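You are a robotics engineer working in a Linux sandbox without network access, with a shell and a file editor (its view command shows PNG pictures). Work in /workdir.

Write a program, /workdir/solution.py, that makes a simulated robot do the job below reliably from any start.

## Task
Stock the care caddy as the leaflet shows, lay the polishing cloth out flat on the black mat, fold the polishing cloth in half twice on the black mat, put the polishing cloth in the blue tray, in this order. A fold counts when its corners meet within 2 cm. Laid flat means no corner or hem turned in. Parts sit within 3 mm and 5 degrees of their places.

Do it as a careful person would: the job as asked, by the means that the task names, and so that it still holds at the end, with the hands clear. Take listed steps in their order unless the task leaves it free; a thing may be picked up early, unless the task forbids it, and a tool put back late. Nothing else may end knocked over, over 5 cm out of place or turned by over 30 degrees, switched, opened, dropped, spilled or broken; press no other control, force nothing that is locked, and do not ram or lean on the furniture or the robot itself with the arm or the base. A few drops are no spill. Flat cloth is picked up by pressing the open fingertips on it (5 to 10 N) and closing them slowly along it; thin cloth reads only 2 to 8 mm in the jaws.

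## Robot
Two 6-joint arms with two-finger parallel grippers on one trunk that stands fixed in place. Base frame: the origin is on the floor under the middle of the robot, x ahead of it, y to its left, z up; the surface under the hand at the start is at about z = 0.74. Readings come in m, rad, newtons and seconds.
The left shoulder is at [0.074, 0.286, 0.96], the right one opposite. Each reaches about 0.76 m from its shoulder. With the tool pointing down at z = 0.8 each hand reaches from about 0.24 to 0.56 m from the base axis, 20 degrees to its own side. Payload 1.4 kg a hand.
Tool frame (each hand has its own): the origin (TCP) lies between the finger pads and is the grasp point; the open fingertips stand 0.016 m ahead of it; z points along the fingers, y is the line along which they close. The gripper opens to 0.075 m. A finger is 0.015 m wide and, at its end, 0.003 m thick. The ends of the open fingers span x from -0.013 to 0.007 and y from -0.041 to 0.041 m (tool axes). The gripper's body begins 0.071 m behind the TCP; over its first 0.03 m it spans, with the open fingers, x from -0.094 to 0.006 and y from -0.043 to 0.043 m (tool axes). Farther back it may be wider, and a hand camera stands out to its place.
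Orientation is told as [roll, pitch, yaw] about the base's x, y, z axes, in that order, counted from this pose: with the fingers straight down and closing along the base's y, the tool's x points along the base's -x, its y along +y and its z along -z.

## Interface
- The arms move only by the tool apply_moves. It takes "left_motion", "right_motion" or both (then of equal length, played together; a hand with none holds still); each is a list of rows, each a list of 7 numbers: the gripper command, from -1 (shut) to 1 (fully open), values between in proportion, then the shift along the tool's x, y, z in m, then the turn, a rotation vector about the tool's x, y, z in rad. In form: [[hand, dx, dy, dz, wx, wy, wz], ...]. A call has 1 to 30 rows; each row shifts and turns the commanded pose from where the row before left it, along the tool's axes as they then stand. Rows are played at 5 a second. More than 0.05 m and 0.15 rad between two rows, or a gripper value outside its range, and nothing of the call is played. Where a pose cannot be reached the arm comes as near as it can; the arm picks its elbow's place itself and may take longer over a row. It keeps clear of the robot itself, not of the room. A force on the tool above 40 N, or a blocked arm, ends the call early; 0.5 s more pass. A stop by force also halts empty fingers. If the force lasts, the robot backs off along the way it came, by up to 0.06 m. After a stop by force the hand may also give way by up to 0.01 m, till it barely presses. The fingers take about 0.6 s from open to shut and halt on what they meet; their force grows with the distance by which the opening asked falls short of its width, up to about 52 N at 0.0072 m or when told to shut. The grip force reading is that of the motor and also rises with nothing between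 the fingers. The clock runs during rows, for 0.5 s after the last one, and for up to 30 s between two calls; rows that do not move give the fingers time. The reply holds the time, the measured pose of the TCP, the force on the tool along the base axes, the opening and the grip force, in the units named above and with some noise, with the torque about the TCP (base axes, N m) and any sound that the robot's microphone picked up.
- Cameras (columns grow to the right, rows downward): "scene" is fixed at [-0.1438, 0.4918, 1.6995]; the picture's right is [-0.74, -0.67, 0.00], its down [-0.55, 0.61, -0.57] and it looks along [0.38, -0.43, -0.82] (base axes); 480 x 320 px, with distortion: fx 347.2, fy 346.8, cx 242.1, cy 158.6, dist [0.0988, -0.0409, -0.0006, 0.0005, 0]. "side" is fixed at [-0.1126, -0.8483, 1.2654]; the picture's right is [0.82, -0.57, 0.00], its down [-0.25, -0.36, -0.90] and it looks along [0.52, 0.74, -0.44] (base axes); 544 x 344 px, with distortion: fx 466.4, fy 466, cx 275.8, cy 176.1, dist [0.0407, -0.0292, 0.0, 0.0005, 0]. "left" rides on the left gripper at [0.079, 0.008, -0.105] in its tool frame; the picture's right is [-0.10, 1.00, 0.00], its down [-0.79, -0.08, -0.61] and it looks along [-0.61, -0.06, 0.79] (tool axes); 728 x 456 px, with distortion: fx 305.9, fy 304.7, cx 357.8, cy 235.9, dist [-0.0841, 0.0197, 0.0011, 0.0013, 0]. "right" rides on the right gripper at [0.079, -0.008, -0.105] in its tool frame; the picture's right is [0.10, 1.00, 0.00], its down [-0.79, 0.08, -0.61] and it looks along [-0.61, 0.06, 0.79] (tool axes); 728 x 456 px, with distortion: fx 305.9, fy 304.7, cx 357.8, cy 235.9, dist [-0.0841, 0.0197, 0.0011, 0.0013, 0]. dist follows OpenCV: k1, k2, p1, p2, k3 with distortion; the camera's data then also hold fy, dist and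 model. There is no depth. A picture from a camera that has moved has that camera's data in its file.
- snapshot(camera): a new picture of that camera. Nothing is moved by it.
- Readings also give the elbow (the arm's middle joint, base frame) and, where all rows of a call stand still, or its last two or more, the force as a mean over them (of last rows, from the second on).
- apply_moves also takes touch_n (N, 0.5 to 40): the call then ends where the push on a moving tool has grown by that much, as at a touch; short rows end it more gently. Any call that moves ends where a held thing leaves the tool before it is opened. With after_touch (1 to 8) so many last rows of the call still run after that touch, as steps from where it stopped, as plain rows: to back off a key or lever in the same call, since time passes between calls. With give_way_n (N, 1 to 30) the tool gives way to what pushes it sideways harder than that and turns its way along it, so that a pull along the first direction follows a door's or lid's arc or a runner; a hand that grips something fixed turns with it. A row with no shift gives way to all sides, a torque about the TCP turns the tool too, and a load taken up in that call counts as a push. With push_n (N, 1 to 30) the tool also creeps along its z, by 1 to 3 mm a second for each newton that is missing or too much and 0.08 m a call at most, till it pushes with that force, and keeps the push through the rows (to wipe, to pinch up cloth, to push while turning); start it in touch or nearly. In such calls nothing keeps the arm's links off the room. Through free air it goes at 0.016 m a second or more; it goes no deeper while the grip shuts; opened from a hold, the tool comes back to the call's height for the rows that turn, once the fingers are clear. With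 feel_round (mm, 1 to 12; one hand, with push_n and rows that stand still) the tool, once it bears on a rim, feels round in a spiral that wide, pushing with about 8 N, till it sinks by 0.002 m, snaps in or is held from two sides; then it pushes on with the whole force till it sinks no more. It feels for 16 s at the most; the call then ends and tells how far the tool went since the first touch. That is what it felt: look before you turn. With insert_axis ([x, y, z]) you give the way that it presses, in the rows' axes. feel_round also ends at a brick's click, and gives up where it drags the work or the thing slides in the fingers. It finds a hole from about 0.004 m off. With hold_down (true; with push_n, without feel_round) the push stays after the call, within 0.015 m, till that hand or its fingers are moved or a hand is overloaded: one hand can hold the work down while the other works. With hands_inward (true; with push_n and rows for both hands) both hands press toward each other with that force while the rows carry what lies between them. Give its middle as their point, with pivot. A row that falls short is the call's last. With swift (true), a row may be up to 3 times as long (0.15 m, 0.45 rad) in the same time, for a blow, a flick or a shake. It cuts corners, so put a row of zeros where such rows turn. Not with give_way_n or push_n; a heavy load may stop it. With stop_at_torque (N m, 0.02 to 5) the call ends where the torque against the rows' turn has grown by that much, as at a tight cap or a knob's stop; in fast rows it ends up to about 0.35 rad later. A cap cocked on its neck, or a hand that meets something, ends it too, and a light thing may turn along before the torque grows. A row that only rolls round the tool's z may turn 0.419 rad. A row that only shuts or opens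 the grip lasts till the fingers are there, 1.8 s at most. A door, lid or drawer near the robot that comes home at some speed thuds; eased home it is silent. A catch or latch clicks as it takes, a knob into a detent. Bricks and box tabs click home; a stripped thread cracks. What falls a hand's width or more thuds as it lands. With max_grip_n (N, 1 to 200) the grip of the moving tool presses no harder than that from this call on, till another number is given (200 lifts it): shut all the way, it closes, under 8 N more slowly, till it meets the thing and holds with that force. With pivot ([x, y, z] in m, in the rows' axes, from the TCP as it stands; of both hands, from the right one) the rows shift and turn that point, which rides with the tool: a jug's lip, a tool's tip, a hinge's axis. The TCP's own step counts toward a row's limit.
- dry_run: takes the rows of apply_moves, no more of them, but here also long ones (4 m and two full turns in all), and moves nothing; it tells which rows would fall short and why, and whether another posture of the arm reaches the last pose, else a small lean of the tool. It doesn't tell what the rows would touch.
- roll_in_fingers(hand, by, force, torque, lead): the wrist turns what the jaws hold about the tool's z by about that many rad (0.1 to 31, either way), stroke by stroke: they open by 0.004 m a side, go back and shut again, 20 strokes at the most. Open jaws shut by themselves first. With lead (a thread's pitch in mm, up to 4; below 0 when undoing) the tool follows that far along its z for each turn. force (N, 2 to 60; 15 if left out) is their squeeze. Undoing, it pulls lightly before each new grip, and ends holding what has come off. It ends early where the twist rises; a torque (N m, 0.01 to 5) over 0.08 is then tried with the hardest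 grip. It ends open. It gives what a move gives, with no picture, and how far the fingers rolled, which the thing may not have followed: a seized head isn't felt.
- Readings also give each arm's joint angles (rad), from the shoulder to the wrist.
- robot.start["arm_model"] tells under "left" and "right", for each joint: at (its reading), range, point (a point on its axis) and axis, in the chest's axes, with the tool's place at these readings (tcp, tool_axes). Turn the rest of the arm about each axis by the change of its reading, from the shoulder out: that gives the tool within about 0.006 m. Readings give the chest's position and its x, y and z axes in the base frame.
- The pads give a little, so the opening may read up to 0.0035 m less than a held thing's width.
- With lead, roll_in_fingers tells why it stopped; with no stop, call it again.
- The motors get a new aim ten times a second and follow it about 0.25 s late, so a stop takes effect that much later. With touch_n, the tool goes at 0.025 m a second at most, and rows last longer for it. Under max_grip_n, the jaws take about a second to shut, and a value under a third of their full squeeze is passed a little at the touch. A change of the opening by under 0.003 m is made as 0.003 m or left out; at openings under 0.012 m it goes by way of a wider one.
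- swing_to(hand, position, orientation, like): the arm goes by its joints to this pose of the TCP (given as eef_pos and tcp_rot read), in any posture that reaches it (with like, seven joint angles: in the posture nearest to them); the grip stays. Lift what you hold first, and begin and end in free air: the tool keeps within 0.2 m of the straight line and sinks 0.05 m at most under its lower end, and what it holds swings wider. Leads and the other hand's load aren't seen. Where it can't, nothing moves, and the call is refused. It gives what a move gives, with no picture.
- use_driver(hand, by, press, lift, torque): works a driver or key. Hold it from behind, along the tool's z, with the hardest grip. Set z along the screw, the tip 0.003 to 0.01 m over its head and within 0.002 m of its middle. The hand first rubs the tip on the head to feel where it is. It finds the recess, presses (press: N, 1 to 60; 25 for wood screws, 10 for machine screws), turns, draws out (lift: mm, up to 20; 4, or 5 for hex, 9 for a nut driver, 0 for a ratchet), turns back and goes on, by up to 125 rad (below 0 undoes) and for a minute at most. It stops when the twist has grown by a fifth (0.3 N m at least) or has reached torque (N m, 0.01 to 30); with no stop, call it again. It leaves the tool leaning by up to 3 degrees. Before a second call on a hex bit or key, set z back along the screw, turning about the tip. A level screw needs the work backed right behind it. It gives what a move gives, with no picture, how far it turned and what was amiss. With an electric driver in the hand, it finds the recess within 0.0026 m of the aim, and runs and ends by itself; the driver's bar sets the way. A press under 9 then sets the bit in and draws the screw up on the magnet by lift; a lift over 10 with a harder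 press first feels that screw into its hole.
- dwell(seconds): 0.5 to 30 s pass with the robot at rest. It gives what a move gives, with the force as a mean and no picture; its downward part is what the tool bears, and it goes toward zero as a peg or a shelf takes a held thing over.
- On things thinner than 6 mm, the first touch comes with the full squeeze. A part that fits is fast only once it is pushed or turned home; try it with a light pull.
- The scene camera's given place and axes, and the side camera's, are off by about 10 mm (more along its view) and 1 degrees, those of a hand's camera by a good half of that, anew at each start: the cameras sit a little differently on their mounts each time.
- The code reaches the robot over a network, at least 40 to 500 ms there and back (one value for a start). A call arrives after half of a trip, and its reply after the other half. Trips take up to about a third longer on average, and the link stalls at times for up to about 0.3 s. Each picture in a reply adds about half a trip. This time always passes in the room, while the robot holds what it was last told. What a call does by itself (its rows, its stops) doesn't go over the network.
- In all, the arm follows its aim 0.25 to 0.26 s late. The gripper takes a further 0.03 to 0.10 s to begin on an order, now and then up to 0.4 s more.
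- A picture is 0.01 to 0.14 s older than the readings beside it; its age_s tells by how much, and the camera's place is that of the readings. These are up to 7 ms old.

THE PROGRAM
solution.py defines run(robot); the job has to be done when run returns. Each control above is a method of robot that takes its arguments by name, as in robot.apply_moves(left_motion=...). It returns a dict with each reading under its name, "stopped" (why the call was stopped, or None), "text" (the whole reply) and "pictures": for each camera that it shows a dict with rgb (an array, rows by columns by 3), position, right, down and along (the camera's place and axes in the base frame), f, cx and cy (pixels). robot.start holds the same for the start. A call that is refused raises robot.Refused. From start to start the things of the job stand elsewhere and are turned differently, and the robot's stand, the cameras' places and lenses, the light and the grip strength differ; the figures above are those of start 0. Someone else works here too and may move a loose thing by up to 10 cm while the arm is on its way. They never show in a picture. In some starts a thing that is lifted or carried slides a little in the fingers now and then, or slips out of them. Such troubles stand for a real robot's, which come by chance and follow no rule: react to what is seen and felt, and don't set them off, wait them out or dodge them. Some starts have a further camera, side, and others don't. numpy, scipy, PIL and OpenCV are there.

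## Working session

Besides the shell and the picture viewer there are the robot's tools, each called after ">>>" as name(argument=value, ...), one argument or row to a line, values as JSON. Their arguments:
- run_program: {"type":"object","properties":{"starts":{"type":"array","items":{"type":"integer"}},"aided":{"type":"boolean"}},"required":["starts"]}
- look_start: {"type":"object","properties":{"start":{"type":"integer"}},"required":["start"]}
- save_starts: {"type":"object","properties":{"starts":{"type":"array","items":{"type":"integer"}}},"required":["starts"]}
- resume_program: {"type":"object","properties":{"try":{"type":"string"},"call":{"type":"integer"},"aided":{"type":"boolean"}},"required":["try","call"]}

Start 0 reads:
t: 0.0
left_eef_pos: [0.2689, 0.0528, 0.9621]
left_tcp_rot: [0.0, -0.01, -0.007]
left_ft_force: [0.4, 0.0, 0.5]
left_ft_torque: [-0.03, 0.02, 0.04]
left_gripper_width: 0.075
left_grip_force: 0.0
left_joint angles: [0.777, 0.307, 0.0, 1.538, 1.288, 1.578, 0.771]
left_elbow: [0.131, 0.23, 1.2121]
right_eef_pos: [0.3514, -0.1791, 0.9623]
right_tcp_rot: [0.014, -0.007, 0.002]
right_ft_force: [0.3, -0.4, 0.1]
right_ft_torque: [0.04, -0.01, 0.0]
right_gripper_width: 0.075
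right_grip_force: 0.2
right_joint angles: [0.342, 0.316, 0.0, 1.525, 1.288, 1.56, 0.34]
right_elbow: [0.1561, -0.2659, 1.2111]
chest position: [0.0002, 0.0, 0.96]
chest axes: [[1.0, -0.0004, 0.0], [0.0004, 1.0, 0.0], [0.0, 0.0, 1.0]]
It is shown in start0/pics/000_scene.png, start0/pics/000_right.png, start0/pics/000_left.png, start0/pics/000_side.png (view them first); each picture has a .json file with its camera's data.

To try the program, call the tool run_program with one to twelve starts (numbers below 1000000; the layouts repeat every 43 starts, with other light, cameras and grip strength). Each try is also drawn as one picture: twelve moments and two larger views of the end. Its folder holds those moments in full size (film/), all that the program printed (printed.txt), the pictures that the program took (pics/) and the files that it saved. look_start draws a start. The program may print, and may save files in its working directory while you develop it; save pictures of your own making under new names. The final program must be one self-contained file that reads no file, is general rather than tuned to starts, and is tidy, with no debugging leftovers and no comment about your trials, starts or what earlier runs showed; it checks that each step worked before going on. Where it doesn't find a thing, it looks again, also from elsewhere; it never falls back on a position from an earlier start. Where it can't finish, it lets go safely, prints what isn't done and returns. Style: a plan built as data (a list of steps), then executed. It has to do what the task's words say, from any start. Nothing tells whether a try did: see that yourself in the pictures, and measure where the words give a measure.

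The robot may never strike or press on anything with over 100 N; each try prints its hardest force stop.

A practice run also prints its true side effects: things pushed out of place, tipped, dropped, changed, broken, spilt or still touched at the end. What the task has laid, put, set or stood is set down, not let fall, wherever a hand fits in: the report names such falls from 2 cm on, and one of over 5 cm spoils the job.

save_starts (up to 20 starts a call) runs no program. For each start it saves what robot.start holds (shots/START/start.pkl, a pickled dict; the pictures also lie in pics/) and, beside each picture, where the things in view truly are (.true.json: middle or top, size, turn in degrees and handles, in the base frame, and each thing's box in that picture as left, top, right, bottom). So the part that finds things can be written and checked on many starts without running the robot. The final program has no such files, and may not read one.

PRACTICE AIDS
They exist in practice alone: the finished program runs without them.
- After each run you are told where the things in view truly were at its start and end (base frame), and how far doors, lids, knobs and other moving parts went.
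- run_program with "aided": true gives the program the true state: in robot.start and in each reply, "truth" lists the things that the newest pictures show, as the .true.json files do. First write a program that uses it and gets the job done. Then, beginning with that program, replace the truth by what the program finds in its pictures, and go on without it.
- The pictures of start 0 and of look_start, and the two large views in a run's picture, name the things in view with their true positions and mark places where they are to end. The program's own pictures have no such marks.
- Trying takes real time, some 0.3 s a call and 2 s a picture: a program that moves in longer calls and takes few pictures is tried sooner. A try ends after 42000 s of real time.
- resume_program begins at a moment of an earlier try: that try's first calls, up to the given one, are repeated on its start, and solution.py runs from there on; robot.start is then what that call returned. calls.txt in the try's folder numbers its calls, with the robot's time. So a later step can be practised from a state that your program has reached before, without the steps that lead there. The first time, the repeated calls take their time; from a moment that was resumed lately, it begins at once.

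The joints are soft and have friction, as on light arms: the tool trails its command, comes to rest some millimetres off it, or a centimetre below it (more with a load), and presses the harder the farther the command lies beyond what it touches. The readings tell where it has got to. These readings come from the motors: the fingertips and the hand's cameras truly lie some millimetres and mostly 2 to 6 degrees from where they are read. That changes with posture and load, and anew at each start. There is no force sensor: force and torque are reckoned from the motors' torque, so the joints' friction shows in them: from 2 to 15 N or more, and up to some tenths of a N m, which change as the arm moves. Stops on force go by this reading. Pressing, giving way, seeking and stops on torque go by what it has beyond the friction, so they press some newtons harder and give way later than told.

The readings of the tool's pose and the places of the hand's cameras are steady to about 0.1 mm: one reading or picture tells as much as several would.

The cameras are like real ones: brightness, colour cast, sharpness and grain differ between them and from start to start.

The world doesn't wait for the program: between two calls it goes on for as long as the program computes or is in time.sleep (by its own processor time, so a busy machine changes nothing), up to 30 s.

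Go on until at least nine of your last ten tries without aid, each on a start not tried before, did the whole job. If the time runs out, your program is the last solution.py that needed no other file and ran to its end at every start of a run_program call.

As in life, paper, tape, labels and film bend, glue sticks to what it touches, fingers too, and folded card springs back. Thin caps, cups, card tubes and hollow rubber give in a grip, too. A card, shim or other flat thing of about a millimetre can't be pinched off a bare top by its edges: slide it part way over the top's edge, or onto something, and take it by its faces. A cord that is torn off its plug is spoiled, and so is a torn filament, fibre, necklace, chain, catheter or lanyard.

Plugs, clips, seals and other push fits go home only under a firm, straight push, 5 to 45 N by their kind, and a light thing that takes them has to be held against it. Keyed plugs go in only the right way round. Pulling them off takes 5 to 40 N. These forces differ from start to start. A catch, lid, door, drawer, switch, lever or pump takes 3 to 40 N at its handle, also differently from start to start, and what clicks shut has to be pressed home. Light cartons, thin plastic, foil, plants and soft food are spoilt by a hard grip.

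```bash
cd /workdir; ls -laR . | head -50; nproc; free -g; python3 -c "import numpy, scipy, cv2, PIL; print(numpy.__version__, scipy.__version__, cv2.__version__, PIL.__version__)"; python3 --version
```

```text
.:
total 16
drwxr-xr-x  4 agent agent 4096 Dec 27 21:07 .
drwxr-xr-x 22 root  root  4096 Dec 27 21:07 ..
drwxr-xr-x  2 agent agent 4096 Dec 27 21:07 pics
drwxr-xr-x  3 agent agent 4096 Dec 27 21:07 start0

./pics:
total 8
drwxr-xr-x 2 agent agent 4096 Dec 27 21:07 .
drwxr-xr-x 4 agent agent 4096 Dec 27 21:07 ..

./start0:
total 12
drwxr-xr-x 3 agent agent 4096 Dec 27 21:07 .
drwxr-xr-x 4 agent agent 4096 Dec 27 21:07 ..
drwxr-xr-x 2 agent agent 4096 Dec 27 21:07 pics

./start0/pics:
total 1404
drwxr-xr-x 2 agent agent   4096 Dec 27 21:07 .
drwxr-xr-x 3 agent agent   4096 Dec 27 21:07 ..
-rw-r--r-- 1 agent agent    273 Jan  1  1970 000_left.json
-rw-r--r-- 1 agent agent 371302 Jan  1  1970 000_left.png
-rw-r--r-- 1 agent agent    273 Jan  1  1970 000_right.json
-rw-r--r-- 1 agent agent 492476 Jan  1  1970 000_right.png
-rw-r--r-- 1 agent agent    279 Jan  1  1970 000_scene.json
-rw-r--r-- 1 agent agent 237307 Jan  1  1970 000_scene.png
-rw-r--r-- 1 agent agent    275 Jan  1  1970 000_side.json
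-rw-r--r-- 1 agent agent 304435 Jan  1  1970 000_side.png
2
               total        used        free      shared  buff/cache   available
Mem:               3           0           3           0           0           3
Swap:              0           0           0
2.3.5 1.16.1 4.12.0 12.3.0
Python 3.13.15
```

View /workdir/start0/pics/000_scene.png

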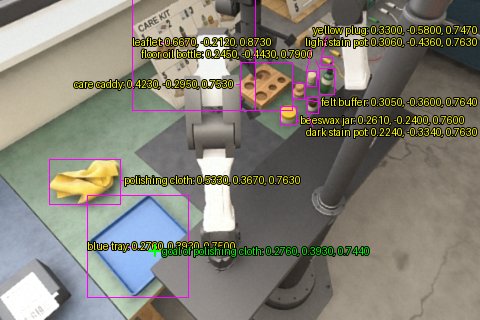

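View /workdir/start0/pics/000_right.png

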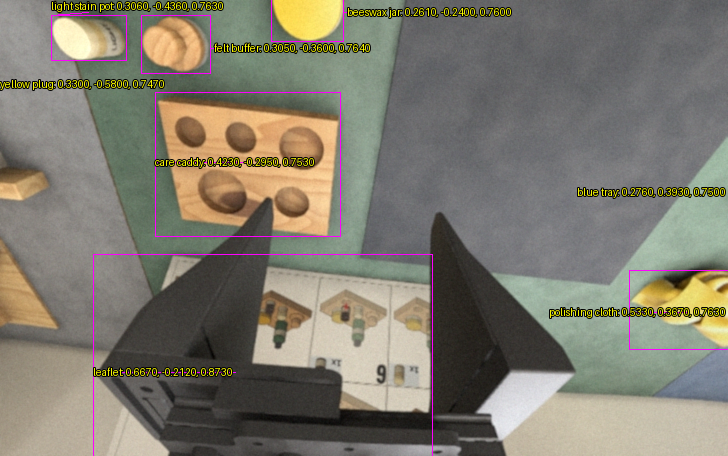

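View /workdir/start0/pics/000_left.png

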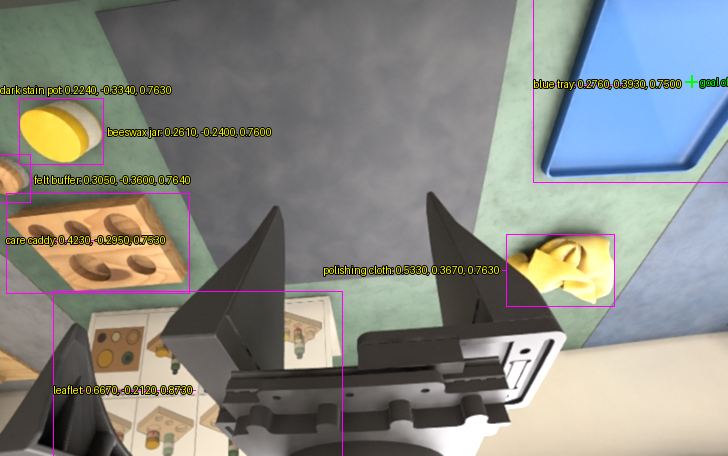

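View /workdir/start0/pics/000_side.png

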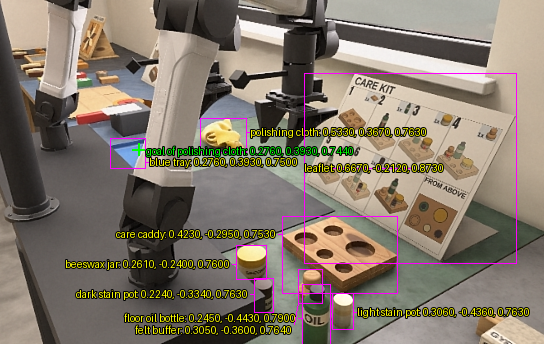

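>>> save_starts(
  starts=[0,1,2,3,4,5,6,7,8,9,10,11,12,13,14,15,16,17,18,19],
)

```text
shots/0: start.pkl, pics/000_scene.true.json, pics/000_right.true.json, pics/000_left.true.json, pics/000_side.true.json
shots/1: start.pkl, pics/000_scene.true.json, pics/000_right.true.json, pics/000_left.true.json, pics/000_side.true.json
shots/2: start.pkl, pics/000_scene.true.json, pics/000_right.true.json, pics/000_left.true.json, pics/000_side.true.json
shots/3: start.pkl, pics/000_scene.true.json, pics/000_right.true.json, pics/000_left.true.json, pics/000_side.true.json
shots/4: start.pkl, pics/000_scene.true.json, pics/000_right.true.json, pics/000_left.true.json, pics/000_side.true.json
shots/5: start.pkl, pics/000_scene.true.json, pics/000_right.true.json, pics/000_left.true.json, pics/000_side.true.json
shots/6: start.pkl, pics/000_scene.true.json, pics/000_right.true.json, pics/000_left.true.json, pics/000_side.true.json
shots/7: start.pkl, pics/000_scene.true.json, pics/000_right.true.json, pics/000_left.true.json, pics/000_side.true.json
shots/8: start.pkl, pics/000_scene.true.json, pics/000_right.true.json, pics/000_left.true.json, pics/000_side.true.json
shots/9: start.pkl, pics/000_scene.true.json, pics/000_right.true.json, pics/000_left.true.json, pics/000_side.true.json
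shots/10: start.pkl, pics/000_scene.true.json, pics/000_right.true.json, pics/000_left.true.json, pics/000_side.true.json
shots/11: start.pkl, pics/000_scene.true.json, pics/000_right.true.json, pics/000_left.true.json, pics/000_side.true.json
shots/12: start.pkl, pics/000_scene.true.json, pics/000_right.true.json, pics/000_left.true.json, pics/000_side.true.json
shots/13: start.pkl, pics/000_scene.true.json, pics/000_right.true.json, pics/000_left.true.json, pics/000_side.true.json
shots/14: start.pkl, pics/000_scene.true.json, pics/000_right.true.json, pics/000_left.true.json, pics/000_side.true.json
shots/15: start.pkl, pics/000_scene.true.json, pics/000_right.true.json, pics/000_left.true.json, pics/000_side.true.json
shots/16: start.pkl, pics/000_scene.true.json, pics/000_right.true.json, pics/000_left.true.json, pics/000_side.true.json
shots/17: start.pkl, pics/000_scene.true.json, pics/000_right.true.json, pics/000_left.true.json, pics/000_side.true.json
shots/18: start.pkl, pics/000_scene.true.json, pics/000_right.true.json, pics/000_left.true.json, pics/000_side.true.json
shots/19: start.pkl, pics/000_scene.true.json, pics/000_right.true.json, pics/000_left.true.json, pics/000_side.true.json
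```

```bash
cd /workdir; cat start0/pics/*.json; pip list 2>/dev/null
```

```text
{"position": [0.1896, 0.0627, 1.0663], "right": [0.103, 0.9947, 0.0007], "down": [0.781, -0.0813, 0.6192], "along": [0.616, -0.0632, -0.7853], "f": 305.9, "cx": 357.8, "cy": 235.9, "fy": 304.7, "dist": [-0.0841, 0.0197, 0.0011, 0.0013, 0], "model": "radial", "age_s": 0.04}{"position": [0.2719, -0.1887, 1.0659], "right": [-0.0993, 0.995, 0.0129], "down": [0.783, 0.0701, 0.618], "along": [0.6141, 0.0715, -0.786], "f": 305.9, "cx": 357.8, "cy": 235.9, "fy": 304.7, "dist": [-0.0841, 0.0197, 0.0011, 0.0013, 0], "model": "radial", "age_s": 0.017}{"position": [-0.1438, 0.4918, 1.6995], "right": [-0.7437, -0.6686, 0.0], "down": [-0.5478, 0.6093, -0.5732], "along": [0.3832, -0.4263, -0.8194], "f": 347.2, "cx": 242.1, "cy": 158.6, "fy": 346.8, "dist": [0.0988, -0.0409, -0.0006, 0.0005, 0], "model": "radial", "age_s": 0.103}{"position": [-0.1126, -0.8483, 1.2654], "right": [0.8187, -0.5742, 0.0], "down": [-0.2516, -0.3587, -0.8989], "along": [0.5162, 0.7359, -0.4382], "f": 466.4, "cx": 275.8, "cy": 176.1, "fy": 466.0, "dist": [0.0407, -0.0292, 0.0, 0.0005, 0], "model": "radial", "age_s": 0.114}
```

```bash
cd /workdir; ls -la shots/0 shots/0/pics; cat shots/0/pics/000_scene.true.json; echo; python3 -c "
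import pickle
s=pickle.load(open('shots/0/start.pkl','rb'))
for k,v in s.items():
    if k=='pictures':
        for c,p in v.items(): print(c,{a:(b if a!='rgb' else b.shape) for a,b in p.items()})
    else: print(k,':',v)
"
```

```text
shots/0:
total 2964
drwxr-xr-x  3 agent agent    4096 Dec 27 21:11 .
drwxr-xr-x 22 agent agent    4096 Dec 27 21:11 ..
drwxr-xr-x  2 agent agent    4096 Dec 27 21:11 pics
-rw-r--r--  1 agent agent 3019484 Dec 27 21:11 start.pkl

shots/0/pics:
total 1416
drwxr-xr-x 2 agent agent   4096 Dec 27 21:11 .
drwxr-xr-x 3 agent agent   4096 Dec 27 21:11 ..
-rw-r--r-- 1 agent agent    273 Jan  1  1970 000_left.json
-rw-r--r-- 1 agent agent 376580 Jan  1  1970 000_left.png
-rw-r--r-- 1 agent agent   1981 Jan  1  1970 000_left.true.json
-rw-r--r-- 1 agent agent    273 Jan  1  1970 000_right.json
-rw-r--r-- 1 agent agent 510740 Jan  1  1970 000_right.png
-rw-r--r-- 1 agent agent   2008 Jan  1  1970 000_right.true.json
-rw-r--r-- 1 agent agent    279 Jan  1  1970 000_scene.json
-rw-r--r-- 1 agent agent 224851 Jan  1  1970 000_scene.png
-rw-r--r-- 1 agent agent   2063 Jan  1  1970 000_scene.true.json
-rw-r--r-- 1 agent agent    275 Jan  1  1970 000_side.json
-rw-r--r-- 1 agent agent 294487 Jan  1  1970 000_side.png
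-rw-r--r-- 1 agent agent   2046 Jan  1  1970 000_side.true.json
{"time_s": 0.0, "things": [{"name": "floor oil bottle", "centre": [0.245, -0.443, 0.79], "size": [0.038, 0.038, 0.1], "yaw": -50.0, "tilt": 0, "foot_top_z": [0.74, 0.84], "box": [319, 68, 334, 94]}, {"name": "beeswax jar", "centre": [0.261, -0.24, 0.76], "size": [0.054, 0.054, 0.04], "yaw": -5.0, "tilt": 0, "foot_top_z": [0.74, 0.78], "box": [280, 106, 296, 124]}, {"name": "felt buffer", "centre": [0.305, -0.36, 0.764], "size": [0.044, 0.044, 0.048], "yaw": 150.0, "tilt": 0, "foot_top_z": [0.74, 0.788], "box": [292, 83, 304, 99]}, {"name": "light stain pot", "centre": [0.306, -0.436, 0.763], "size": [0.03, 0.03, 0.047], "yaw": -168.0, "tilt": 0, "foot_top_z": [0.74, 0.787], "box": [306, 71, 316, 86]}, {"name": "dark stain pot", "centre": [0.224, -0.334, 0.763], "size": [0.03, 0.03, 0.047], "yaw": -3.0, "tilt": 0, "foot_top_z": [0.74, 0.787], "box": [307, 97, 318, 113]}, {"name": "polishing cloth", "centre": [0.533, 0.367, 0.763], "corners": [[0.568, 0.28, 0.741], [0.594, 0.466, 0.774], [0.507, 0.444, 0.746], [0.49, 0.31, 0.763]], "top_z": 0.802, "own_corners": [[0.502, 0.348, 0.741], [0.568, 0.28, 0.741], [0.49, 0.31, 0.763], [0.569, 0.472, 0.741]], "lies_open": 0.2, "box": [49, 159, 120, 204]}, {"name": "black mat", "top": [0.353, 0.03, 0.744], "size": [0.38, 0.37], "yaw": -90.0}, {"name": "tray", "top": [0.276, 0.393, 0.744], "size": [0.199, 0.199], "yaw": -92.0}, {"name": "care caddy", "centre": [0.423, -0.295, 0.753], "size": [0.176, 0.136, 0.026], "yaw": -90.0, "tilt": 0, "foot_top_z": [0.74, 0.766], "box": [240, 62, 292, 110]}, {"name": "leaflet", "centre": [0.667, -0.212, 0.873], "size": [0.42, 0.193, 0.265], "yaw": -90.0, "tilt": 0, "foot_top_z": [0.74, 1.005], "box": [132, -6, 255, 110]}, {"name": "blue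 tray", "centre": [0.276, 0.393, 0.75], "size": [0.205, 0.205, 0.02], "yaw": -92.0, "tilt": 0, "foot_top_z": [0.74, 0.76], "box": [87, 195, 188, 297]}, {"name": "yellow plug", "centre": [0.33, -0.58, 0.747], "size": [0.014, 0.014, 0.054], "yaw": -90.0, "tilt": 90, "foot_top_z": [0.74, 0.754], "box": [321, 57, 332, 65]}]}
stopped : None
text : t: 0.0
left_eef_pos: [0.2689, 0.0528, 0.9621]
left_tcp_rot: [0.0, -0.01, -0.007]
left_ft_force: [0.4, 0.0, 0.5]
left_ft_torque: [-0.03, 0.02, 0.04]
left_gripper_width: 0.075
left_grip_force: 0.0
left_joint angles: [0.777, 0.307, 0.0, 1.538, 1.288, 1.578, 0.771]
left_elbow: [0.131, 0.23, 1.2121]
right_eef_pos: [0.3514, -0.1791, 0.9623]
right_tcp_rot: [0.014, -0.007, 0.002]
right_ft_force: [0.3, -0.4, 0.1]
right_ft_torque: [0.04, -0.01, 0.0]
right_gripper_width: 0.075
right_grip_force: 0.2
right_joint angles: [0.342, 0.316, 0.0, 1.525, 1.288, 1.56, 0.34]
right_elbow: [0.1561, -0.2659, 1.2111]
chest position: [0.0002, 0.0, 0.96]
chest axes: [[1.0, -0.0004, 0.0], [0.0004, 1.0, 0.0], [0.0, 0.0, 1.0]]
t : 0.0
left_eef_pos : [0.2689, 0.0528, 0.9621]
left_tcp_rot : [0.0, -0.01, -0.007]
left_ft_force : [0.4, 0.0, 0.5]
left_ft_torque : [-0.03, 0.02, 0.04]
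left_gripper_width : 0.075
left_grip_force : 0.0
left_joint angles : [0.777, 0.307, 0.0, 1.538, 1.288, 1.578, 0.771]
left_elbow : [0.131, 0.23, 1.2121]
right_eef_pos : [0.3514, -0.1791, 0.9623]
right_tcp_rot : [0.014, -0.007, 0.002]
right_ft_force : [0.3, -0.4, 0.1]
right_ft_torque : [0.04, -0.01, 0.0]
right_gripper_width : 0.075
right_grip_force : 0.2
right_joint angles : [0.342, 0.316, 0.0, 1.525, 1.288, 1.56, 0.34]
right_elbow : [0.1561, -0.2659, 1.2111]
chest position : [0.0002, 0.0, 0.96]
chest axes : [[1.0, -0.0004, 0.0], [0.0004, 1.0, 0.0], [0.0, 0.0, 1.0]]
scene {'position': array([-0.1438,  0.4918,  1.6995]), 'right': array([-0.7437, -0.6686,  0.    ]), 'down': array([-0.5478,  0.6093, -0.5732]), 'along': array([ 0.3832, -0.4263, -0.8194]), 'f': 347.2, 'cx': 242.1, 'cy': 158.6, 'fy': 346.8, 'dist': array([ 0.0988, -0.0409, -0.0006,  0.0005,  0.    ]), 'model': 'radial', 'age_s': 0.103, 'rgb': (320, 480, 3)}
right {'position': array([ 0.2719, -0.1887,  1.0659]), 'right': array([-0.0993,  0.995 ,  0.0129]), 'down': array([0.783 , 0.0701, 0.618 ]), 'along': array([ 0.6141,  0.0715, -0.786 ]), 'f': 305.9, 'cx': 357.8, 'cy': 235.9, 'fy': 304.7, 'dist': array([-0.0841,  0.0197,  0.0011,  0.0013,  0.    ]), 'model': 'radial', 'age_s': 0.017, 'rgb': (456, 728, 3)}
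left {'position': array([0.1896, 0.0627, 1.0663]), 'right': array([1.030e-01, 9.947e-01, 7.000e-04]), 'down': array([ 0.781 , -0.0813,  0.6192]), 'along': array([ 0.616 , -0.0632, -0.7853]), 'f': 305.9, 'cx': 357.8, 'cy': 235.9, 'fy': 304.7, 'dist': array([-0.0841,  0.0197,  0.0011,  0.0013,  0.    ]), 'model': 'radial', 'age_s': 0.04, 'rgb': (456, 728, 3)}
side {'position': array([-0.1126, -0.8483,  1.2654]), 'right': array([ 0.8187, -0.5742,  0.    ]), 'down': array([-0.2516, -0.3587, -0.8989]), 'along': array([ 0.5162,  0.7359, -0.4382]), 'f': 466.4, 'cx': 275.8, 'cy': 176.1, 'fy': 466.0, 'dist': array([ 0.0407, -0.0292,  0.    ,  0.0005,  0.    ]), 'model': 'radial', 'age_s': 0.114, 'rgb': (344, 544, 3)}
arm_model : {'left': {'at': [0.77737, 0.30805, 0.0, 1.53781, 1.2884, 1.57708, 0.77126], 'range': [[-2.58309, 3.01942], [-1.53589, 2.05949], [0.0, 0.0], [0.03491, 3.05433], [-1.53589, 1.53589], [0.03491, 3.10669], [-2.05949, 2.05949]], 'point': [[0.06, 0.3, -0.0409], [0.0742, 0.286, 0.0], [0.0742, 0.286, 0.0], [0.1313, 0.2298, 0.2516], [0.311, 0.053, 0.2428], [0.3395, 0.0249, 0.1691], [0.3117, 0.0526, 0.1335]], 'axis': [[0.0, 0.0, -1.0], [0.7014, 0.7128, 0.0], [0.0, 0.0, 0.0], [0.7014, 0.7128, 0.0], [0.7014, 0.7128, 0.0], [0.7128, -0.7014, 0.0075], [-0.0097, 0.0008, 1.0]], 'slides': [False, False, False, False, False, False, False], 'tcp': [0.269, 0.0528, 0.0021], 'tool_axes': [[-0.9999, 0.006, -0.0097], [0.006, 1.0, -0.0008], [0.0097, -0.0008, -1.0]]}, 'right': {'at': [0.34156, 0.31625, 0.0, 1.52612, 1.28823, 1.56067, 0.34034], 'range': [[-2.58309, 3.01942], [-1.53589, 2.05949], [0.0, 0.0], [0.03491, 3.05433], [-1.53589, 1.53589], [0.03491, 3.10669], [-2.05949, 2.05949]], 'point': [[0.06, -0.3, -0.0409], [0.0788, -0.2933, 0.0], [0.0788, -0.2933, 0.0], [0.1562, -0.2658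, 0.2509], [0.3938, -0.1813, 0.243], [0.4317, -0.1678, 0.1694], [0.3948, -0.1806, 0.1337]], 'axis': [[0.0, 0.0, 1.0], [-0.335, 0.9422, 0.0], [0.0, 0.0, 0.0], [-0.335, 0.9422, 0.0], [-0.335, 0.9422, 0.0], [-0.9422, -0.335, -0.011], [0.0069, 0.0132, -0.9999]], 'slides': [False, False, False, False, False, False, False], 'tcp': [0.3517, -0.1789, 0.0024], 'tool_axes': [[-1.0, -0.0013, -0.0069], [-0.0014, 0.9999, 0.0132], [0.0069, 0.0132, -0.9999]]}}
```

>>> save_starts(
  starts=[20,21,22,23,24,25,26,27,28,29,30,31,32,33,34,35,36,37,38,39],
)

```text
shots/20: start.pkl, pics/000_scene.true.json, pics/000_right.true.json, pics/000_left.true.json, pics/000_side.true.json
shots/21: start.pkl, pics/000_scene.true.json, pics/000_right.true.json, pics/000_left.true.json, pics/000_side.true.json
shots/22: start.pkl, pics/000_scene.true.json, pics/000_right.true.json, pics/000_left.true.json, pics/000_side.true.json
shots/23: start.pkl, pics/000_scene.true.json, pics/000_right.true.json, pics/000_left.true.json, pics/000_side.true.json
shots/24: start.pkl, pics/000_scene.true.json, pics/000_right.true.json, pics/000_left.true.json, pics/000_side.true.json
shots/25: start.pkl, pics/000_scene.true.json, pics/000_right.true.json, pics/000_left.true.json, pics/000_side.true.json
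shots/26: start.pkl, pics/000_scene.true.json, pics/000_right.true.json, pics/000_left.true.json, pics/000_side.true.json
shots/27: start.pkl, pics/000_scene.true.json, pics/000_right.true.json, pics/000_left.true.json, pics/000_side.true.json
shots/28: start.pkl, pics/000_scene.true.json, pics/000_right.true.json, pics/000_left.true.json, pics/000_side.true.json
shots/29: start.pkl, pics/000_scene.true.json, pics/000_right.true.json, pics/000_left.true.json, pics/000_side.true.json
shots/30: start.pkl, pics/000_scene.true.json, pics/000_right.true.json, pics/000_left.true.json, pics/000_side.true.json
shots/31: start.pkl, pics/000_scene.true.json, pics/000_right.true.json, pics/000_left.true.json, pics/000_side.true.json
shots/32: start.pkl, pics/000_scene.true.json, pics/000_right.true.json, pics/000_left.true.json, pics/000_side.true.json
shots/33: start.pkl, pics/000_scene.true.json, pics/000_right.true.json, pics/000_left.true.json, pics/000_side.true.json
shots/34: start.pkl, pics/000_scene.true.json, pics/000_right.true.json, pics/000_left.true.json, pics/000_side.true.json
shots/35: start.pkl, pics/000_scene.true.json, pics/000_right.true.json, pics/000_left.true.json, pics/000_side.true.json
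shots/36: start.pkl, pics/000_scene.true.json, pics/000_right.true.json, pics/000_left.true.json, pics/000_side.true.json
shots/37: start.pkl, pics/000_scene.true.json, pics/000_right.true.json, pics/000_left.true.json, pics/000_side.true.json
shots/38: start.pkl, pics/000_scene.true.json, pics/000_right.true.json, pics/000_left.true.json, pics/000_side.true.json
shots/39: start.pkl, pics/000_scene.true.json, pics/000_right.true.json, pics/000_left.true.json, pics/000_side.true.json
```

>>> save_starts(
  starts=[40,41,42,43,44,45,46,47,48,49,50,51,52,53,54,55,86,87,129,130],
)

```text
shots/40: start.pkl, pics/000_scene.true.json, pics/000_right.true.json, pics/000_left.true.json, pics/000_side.true.json
shots/41: start.pkl, pics/000_scene.true.json, pics/000_right.true.json, pics/000_left.true.json, pics/000_side.true.json
shots/42: start.pkl, pics/000_scene.true.json, pics/000_right.true.json, pics/000_left.true.json, pics/000_side.true.json
shots/43: start.pkl, pics/000_scene.true.json, pics/000_right.true.json, pics/000_left.true.json, pics/000_side.true.json
shots/44: start.pkl, pics/000_scene.true.json, pics/000_right.true.json, pics/000_left.true.json, pics/000_side.true.json
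shots/45: start.pkl, pics/000_scene.true.json, pics/000_right.true.json, pics/000_left.true.json, pics/000_side.true.json
shots/46: start.pkl, pics/000_scene.true.json, pics/000_right.true.json, pics/000_left.true.json, pics/000_side.true.json
shots/47: start.pkl, pics/000_scene.true.json, pics/000_right.true.json, pics/000_left.true.json, pics/000_side.true.json
shots/48: start.pkl, pics/000_scene.true.json, pics/000_right.true.json, pics/000_left.true.json, pics/000_side.true.json
shots/49: start.pkl, pics/000_scene.true.json, pics/000_right.true.json, pics/000_left.true.json, pics/000_side.true.json
shots/50: start.pkl, pics/000_scene.true.json, pics/000_right.true.json, pics/000_left.true.json, pics/000_side.true.json
shots/51: start.pkl, pics/000_scene.true.json, pics/000_right.true.json, pics/000_left.true.json, pics/000_side.true.json
shots/52: start.pkl, pics/000_scene.true.json, pics/000_right.true.json, pics/000_left.true.json, pics/000_side.true.json
shots/53: start.pkl, pics/000_scene.true.json, pics/000_right.true.json, pics/000_left.true.json, pics/000_side.true.json
shots/54: start.pkl, pics/000_scene.true.json, pics/000_right.true.json, pics/000_left.true.json, pics/000_side.true.json
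shots/55: start.pkl, pics/000_scene.true.json, pics/000_right.true.json, pics/000_left.true.json, pics/000_side.true.json
shots/86: start.pkl, pics/000_scene.true.json, pics/000_right.true.json, pics/000_left.true.json, pics/000_side.true.json
shots/87: start.pkl, pics/000_scene.true.json, pics/000_right.true.json, pics/000_left.true.json, pics/000_side.true.json
shots/129: start.pkl, pics/000_scene.true.json, pics/000_right.true.json, pics/000_left.true.json, pics/000_side.true.json
shots/130: start.pkl, pics/000_scene.true.json, pics/000_right.true.json, pics/000_left.true.json, pics/000_side.true.json
```

```bash
cd /workdir; mkdir -p dev view; cat > dev/summ.py <<'E'
import json,glob,pickle,os
for s in sorted(int(x) for x in os.listdir('shots')):
    st=pickle.load(open(f'shots/{s}/start.pkl','rb'))
    th={}
    for f in glob.glob(f'shots/{s}/pics/*.true.json'):
        for t in json.load(open(f))['things']: th[t['name']]=t
    print('==',s, list(st['pictures']), st['left_eef_pos'], st['right_eef_pos'], st['chest position'], st['chest axes'][0])
    for n,t in th.items():
        if n=='tray': continue
        print('   ',n,t.get('centre',t.get('top')),t.get('size'),t.get('yaw'),t.get('tilt'),t.get('lies_open',''),t.get('top_z',''))
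E
python3 dev/summ.py | head -150
```

```text
== 0 ['scene', 'right', 'left', 'side'] [0.2689, 0.0528, 0.9621] [0.3514, -0.1791, 0.9623] [0.0002, 0.0, 0.96] [1.0, -0.0004, 0.0]
    floor oil bottle [0.245, -0.443, 0.79] [0.038, 0.038, 0.1] -50.0 0  
    beeswax jar [0.261, -0.24, 0.76] [0.054, 0.054, 0.04] -5.0 0  
    felt buffer [0.305, -0.36, 0.764] [0.044, 0.044, 0.048] 150.0 0  
    light stain pot [0.306, -0.436, 0.763] [0.03, 0.03, 0.047] -168.0 0  
    dark stain pot [0.224, -0.334, 0.763] [0.03, 0.03, 0.047] -3.0 0  
    polishing cloth [0.533, 0.367, 0.763] None None None 0.2 0.802
    black mat [0.353, 0.03, 0.744] [0.38, 0.37] -90.0 None  
    care caddy [0.423, -0.295, 0.753] [0.176, 0.136, 0.026] -90.0 0  
    leaflet [0.667, -0.212, 0.873] [0.42, 0.193, 0.265] -90.0 0  
    blue tray [0.276, 0.393, 0.75] [0.205, 0.205, 0.02] -92.0 0  
    yellow plug [0.33, -0.58, 0.747] [0.014, 0.014, 0.054] -90.0 90  
== 1 ['scene', 'right', 'left', 'side'] [0.3131, 0.1111, 0.9619] [0.2376, -0.491, 0.9606] [0.0001, -0.0001, 0.9601] [1.0, -0.0004, 0.0]
    floor oil bottle [0.496, -0.47, 0.79] [0.038, 0.038, 0.1] -82.0 0  
    beeswax jar [0.398, -0.307, 0.76] [0.054, 0.054, 0.04] -86.0 0  
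    felt buffer [0.374, -0.43, 0.764] [0.044, 0.044, 0.048] 149.0 0  
    light stain pot [0.309, -0.308, 0.763] [0.03, 0.03, 0.047] 63.0 0  
    dark stain pot [0.312, -0.244, 0.763] [0.03, 0.03, 0.047] -3.0 0  
    polishing cloth [0.656, 0.312, 0.762] None None None 0.21 0.798
    black mat [0.453, -0.02, 0.744] [0.38, 0.37] -90.0 None  
    yellow lead [0.331, -0.66, 0.743] None None None  0.747
    yellow plug [0.43, -0.69, 0.747] [0.014, 0.014, 0.054] -90.0 90  
    blue tray [0.409, 0.331, 0.75] [0.205, 0.205, 0.02] -96.0 0  
    care caddy [0.523, -0.345, 0.753] [0.176, 0.136, 0.026] -90.0 0  
    gypsum cube [0.523, -0.698, 0.775] [0.071, 0.071, 0.071] -90.0 0  
    red plug [0.43, -0.774, 0.747] [0.014, 0.014, 0.054] -90.0 90  
    cement cube [0.523, -0.776, 0.775] [0.071, 0.071, 0.071] -90.0 0  
== 2 ['scene', 'right', 'left', 'side'] [0.3332, 0.2107, 0.9621] [0.3222, -0.0854, 0.9624] [0.0001, 0.0, 0.9601] [1.0, 0.0, 0.0]
    floor oil bottle [0.287, -0.136, 0.79] [0.038, 0.038, 0.1] -171.0 0  
    beeswax jar [0.266, -0.22, 0.76] [0.054, 0.054, 0.04] -117.0 0  
    felt buffer [0.222, -0.304, 0.764] [0.044, 0.044, 0.048] -170.0 0  
    light stain pot [0.348, -0.331, 0.763] [0.03, 0.03, 0.047] 10.0 0  
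    dark stain pot [0.208, -0.112, 0.763] [0.03, 0.03, 0.047] 158.0 0  
    polishing cloth [0.549, 0.512, 0.766] None None None 0.2 0.823
    black mat [0.353, 0.13, 0.744] [0.38, 0.37] -90.0 None  
    care caddy [0.423, -0.195, 0.753] [0.176, 0.136, 0.026] -90.0 0  
    blue tray [0.284, 0.485, 0.75] [0.205, 0.205, 0.02] -99.0 0  
    leaflet [0.664, -0.119, 0.873] [0.42, 0.193, 0.265] -91.0 0  
== 3 ['scene', 'right', 'left', 'side'] [0.3067, 0.1228, 0.9612] [0.3303, -0.2144, 0.9857] [-0.0002, 0.0001, 0.9599] [1.0, -0.0004, 0.0]
    floor oil bottle [0.404, -0.382, 0.79] [0.038, 0.038, 0.1] 58.0 0  
    beeswax jar [0.401, -0.254, 0.76] [0.054, 0.054, 0.04] -99.0 0  
    felt buffer [0.393, -0.475, 0.764] [0.044, 0.044, 0.048] -170.0 0  
    light stain pot [0.322, -0.268, 0.763] [0.03, 0.03, 0.047] 163.0 0  
    dark stain pot [0.312, -0.328, 0.763] [0.03, 0.03, 0.047] -30.0 0  
    polishing cloth [0.616, 0.365, 0.762] None None None 0.21 0.795
    black mat [0.453, 0.03, 0.744] [0.38, 0.37] -90.0 None  
    care caddy [0.523, -0.295, 0.753] [0.176, 0.136, 0.026] -90.0 0  
    blue tray [0.393, 0.389, 0.75] [0.205, 0.205, 0.02] -86.0 0  
    yellow plug [0.43, -0.58, 0.747] [0.014, 0.014, 0.054] -90.0 90  
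== 4 ['scene', 'right', 'left', 'side'] [0.3155, 0.1134, 0.9619] [0.2999, -0.1449, 0.9927] [0.0001, 0.0, 0.9599] [1.0, -0.0004, 0.0]
    floor oil bottle [0.307, -0.371, 0.79] [0.038, 0.038, 0.1] -9.0 0  
    beeswax jar [0.217, -0.405, 0.76] [0.054, 0.054, 0.04] -30.0 0  
    felt buffer [0.242, -0.295, 0.764] [0.044, 0.044, 0.048] 134.0 0  
    light stain pot [0.311, -0.217, 0.763] [0.03, 0.03, 0.047] -86.0 0  
    dark stain pot [0.202, -0.18, 0.763] [0.03, 0.03, 0.047] -34.0 0  
    polishing cloth [0.54, 0.347, 0.757] None None None 0.24 0.791
    black mat [0.353, 0.03, 0.744] [0.38, 0.37] -90.0 None  
    care caddy [0.423, -0.295, 0.753] [0.176, 0.136, 0.026] -90.0 0  
    blue tray [0.282, 0.381, 0.75] [0.205, 0.205, 0.02] -91.0 0  
    leaflet [0.706, -0.135, 0.873] [0.42, 0.193, 0.265] -89.0 0  
== 5 ['scene', 'right', 'left', 'side'] [0.2735, 0.0155, 0.9626] [0.281, -0.2749, 0.9606] [0.0002, -0.0002, 0.96] [1.0, -0.0004, 0.0]
    floor oil bottle [0.219, -0.456, 0.79] [0.038, 0.038, 0.1] -174.0 0  
    beeswax jar [0.288, -0.432, 0.76] [0.054, 0.054, 0.04] 9.0 0  
    felt buffer [0.3, -0.551, 0.764] [0.044, 0.044, 0.048] -9.0 0  
    light stain pot [0.24, -0.352, 0.763] [0.03, 0.03, 0.047] -49.0 0  
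    dark stain pot [0.279, -0.297, 0.763] [0.03, 0.03, 0.047] -172.0 0  
    polishing cloth [0.47, 0.301, 0.76] None None None 0.22 0.803
    black mat [0.353, -0.07, 0.744] [0.38, 0.37] -90.0 None  
    care caddy [0.423, -0.395, 0.753] [0.176, 0.136, 0.026] -90.0 0  
    blue tray [0.283, 0.285, 0.75] [0.205, 0.205, 0.02] -92.0 0  
    leaflet [0.679, -0.193, 0.873] [0.42, 0.193, 0.265] -100.0 0  
== 6 ['scene', 'right', 'left', 'side'] [0.2751, -0.0021, 0.9632] [0.1989, -0.5197, 0.9618] [-0.0, 0.0002, 0.96] [1.0, -0.0004, 0.0]
    floor oil bottle [0.309, -0.447, 0.79] [0.038, 0.038, 0.1] -6.0 0  
    beeswax jar [0.295, -0.328, 0.76] [0.054, 0.054, 0.04] 137.0 0  
    felt buffer [0.302, -0.516, 0.764] [0.044, 0.044, 0.048] -2.0 0  
    light stain pot [0.369, -0.465, 0.763] [0.03, 0.03, 0.047] 84.0 0  
    dark stain pot [0.365, -0.536, 0.763] [0.03, 0.03, 0.047] -110.0 0  
    polishing cloth [0.581, 0.294, 0.765] None None None 0.22 0.825
    black mat [0.403, -0.07, 0.744] [0.38, 0.37] -90.0 None  
    yellow lead [0.281, -0.71, 0.743] None None None  0.747
    yellow plug [0.38, -0.74, 0.747] [0.014, 0.014, 0.054] -90.0 90  
    care caddy [0.473, -0.395, 0.753] [0.176, 0.136, 0.026] -90.0 0  
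    blue tray [0.348, 0.296, 0.75] [0.205, 0.205, 0.02] -97.0 0  
    gypsum cube [0.473, -0.748, 0.775] [0.071, 0.071, 0.071] -90.0 0  
    red plug [0.38, -0.824, 0.747] [0.014, 0.014, 0.054] -90.0 90  
== 7 ['scene', 'right', 'left', 'side'] [0.2667, 0.0556, 0.9624] [0.3265, -0.22, 0.9617] [-0.0001, 0.0002, 0.96] [1.0, -0.0004, 0.0]
    floor oil bottle [0.312, -0.274, 0.79] [0.038, 0.038, 0.1] 96.0 0  
    beeswax jar [0.243, -0.261, 0.76] [0.054, 0.054, 0.04] 76.0 0  
    felt buffer [0.285, -0.419, 0.764] [0.044, 0.044, 0.048] 162.0 0  
    light stain pot [0.233, -0.331, 0.763] [0.03, 0.03, 0.047] -6.0 0  
    dark stain pot [0.362, -0.435, 0.763] [0.03, 0.03, 0.047] -20.0 0  
    polishing cloth [0.54, 0.428, 0.76] None None None 0.21 0.789
    black mat [0.353, 0.03, 0.744] [0.38, 0.37] -90.0 None  
    care caddy [0.423, -0.295, 0.753] [0.176, 0.136, 0.026] -90.0 0  
    blue tray [0.271, 0.348, 0.75] [0.205, 0.205, 0.02] -91.0 0  
    leaflet [0.722, -0.19, 0.873] [0.42, 0.193, 0.265] -90.0 0  
    yellow plug [0.33, -0.58, 0.747] [0.014, 0.014, 0.054] -90.0 90  
== 8 ['scene', 'right', 'left', 'side'] [0.2734, 0.0125, 0.9625] [0.3273, -0.2194, 0.9618] [-0.0002, -0.0, 0.9602] [1.0, -0.0004, 0.0]
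    floor oil bottle [0.314, -0.403, 0.79] [0.038, 0.038, 0.1] -117.0 0  
    beeswax jar [0.422, -0.539, 0.76] [0.054, 0.054, 0.04] 117.0 0  
    felt buffer [0.393, -0.356, 0.764] [0.044, 0.044, 0.048] 5.0 0  
    light stain pot [0.314, -0.329, 0.763] [0.03, 0.03, 0.047] 89.0 0  
    dark stain pot [0.355, -0.461, 0.763] [0.03, 0.03, 0.047] -173.0 0  
    polishing cloth [0.61, 0.236, 0.764] None None None 0.18 0.817
    black mat [0.453, -0.07, 0.744] [0.38, 0.37] -90.0 None  
    care caddy [0.523, -0.395, 0.753] [0.176, 0.136, 0.026] -90.0 0  
    blue tray [0.41, 0.253, 0.75] [0.205, 0.205, 0.02] -87.0 0  
== 9 ['scene', 'right', 'left', 'side'] [0.2711, -0.0232, 0.9643] [0.2776, -0.3204, 0.9606] [0.0, -0.0, 0.9601] [1.0, 0.0, 0.0]
    floor oil bottle [0.324, -0.547, 0.79] [0.038, 0.038, 0.1] -156.0 0  
    beeswax jar [0.315, -0.471, 0.76] [0.054, 0.054, 0.04] 107.0 0  
    felt buffer [0.333, -0.379, 0.764] [0.044, 0.044, 0.048] -130.0 0  
    light stain pot [0.252, -0.58, 0.763] [0.03, 0.03, 0.047] 94.0 0  
    dark stain pot [0.256, -0.387, 0.763] [0.03, 0.03, 0.047] 142.0 0  
    polishing cloth [0.548, 0.21, 0.762] None None None 0.19 0.808
    black mat [0.403, -0.12, 0.744] [0.38, 0.37] -90.0 None  
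    care caddy [0.473, -0.445, 0.753] [0.176, 0.136, 0.026] -90.0 0  
    blue tray [0.329, 0.221, 0.75] [0.205, 0.205, 0.02] -88.0 0  
== 10 ['scene', 'right', 'left', 'side'] [0.2721, 0.0023, 0.9921] [0.1876, -0.5311, 0.9619] [0.0, -0.0001, 0.96] [1.0, -0.0004, 0.0]
    floor oil bottle [0.415, -0.574, 0.79] [0.038, 0.038, 0.1] 154.0 0  
    beeswax jar [0.33, -0.544, 0.76] [0.054, 0.054, 0.04] 46.0 0  
    felt buffer [0.315, -0.364, 0.764] [0.044, 0.044, 0.048] -82.0 0  
    light stain pot [0.391, -0.47, 0.763] [0.03, 0.03, 0.047] 41.0 0  
    dark stain pot [0.294, -0.432, 0.763] [0.03, 0.03, 0.047] -51.0 0  
    polishing cloth [0.607, 0.242, 0.761] None None None 0.24 0.796
    black mat [0.453, -0.12, 0.744] [0.38, 0.37] -90.0 None  
    blue tray [0.402, 0.21, 0.75] [0.205, 0.205, 0.02] -79.0 0  
    yellow lead [0.331, -0.76, 0.743] None None None  0.747
    yellow plug [0.43, -0.79, 0.747] [0.014, 0.014, 0.054] -90.0 90  
    care caddy [0.523, -0.445, 0.753] [0.176, 0.136, 0.026] -90.0 0  
== 11 ['scene', 'right', 'left', 'side'] [0.2858, 0.1746, 0.9988] [0.2734, -0.4484, 0.9602] [-0.0001, 0.0001, 0.9601] [1.0, -0.0004, 0.0]
    floor oil bottle [0.339, -0.159, 0.79] [0.038, 0.038, 0.1] -101.0 0  
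    beeswax jar [0.271, -0.266, 0.76] [0.054, 0.054, 0.04] -94.0 0  
    felt buffer [0.279, -0.347, 0.764] [0.044, 0.044, 0.048] -168.0 0  
    light stain pot [0.261, -0.174, 0.763] [0.03, 0.03, 0.047] -137.0 0  
    dark stain pot [0.373, -0.358, 0.763] [0.03, 0.03, 0.047] 6.0 0  
    polishing cloth [0.552, 0.415, 0.759] None None None 0.24 0.789
    black mat [0.403, 0.08, 0.744] [0.38, 0.37] -90.0 None  
    yellow lead [0.281, -0.56, 0.743] None None None  0.747
    yellow plug [0.38, -0.59, 0.747] [0.014, 0.014, 0.054] -90.0 90  
    gypsum cube [0.473, -0.598, 0.775] [0.071, 0.071, 0.071] -90.0 0  
    red plug [0.38, -0.674, 0.747] [0.014, 0.014, 0.054] -90.0 90  
    cement cube [0.473, -0.676, 0.775] [0.071, 0.071, 0.071] -90.0 0  
    care caddy [0.473, -0.245, 0.753] [0.176, 0.136, 0.026] -90.0 0  
    blue tray [0.357, 0.417, 0.75] [0.205, 0.205, 0.02] -90.0 0  
== 12 ['scene', 'right', 'left', 'side'] [0.2955, 0.1547, 1.018] [0.2657, -0.0661, 1.001] [-0.0, 0.0001, 0.96] [1.0, -0.0004, 0.0]
    floor oil bottle [0.396, -0.382, 0.79] [0.038, 0.038, 0.1] -71.0 0  
    beeswax jar [0.357, -0.251, 0.76] [0.054, 0.054, 0.04] -92.0 0  
    felt buffer [0.27, -0.161, 0.764] [0.044, 0.044, 0.048] -46.0 0  
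    light stain pot [0.27, -0.324, 0.763] [0.03, 0.03, 0.047] 178.0 0  
    dark stain pot [0.349, -0.177, 0.763] [0.03, 0.03, 0.047] 33.0 0  Traceback (most recent call last):
  File "/workdir/dev/summ.py", line 10, in <module>
    print('   ',n,t.get('centre',t.get('top')),t.get('size'),t.get('yaw'),t.get('tilt'),t.get('lies_open',''),t.get('top_z',''))
    ~~~~~^^^^^^^^^^^^^^^^^^^^^^^^^^^^^^^^^^^^^^^^^^^^^^^^^^^^^^^^^^^^^^^^^^^^^^^^^^^^^^^^^^^^^^^^^^^^^^^^^^^^^^^^^^^^^^^^^^^^^^^
BrokenPipeError: [Errno 32] Broken pipe
```

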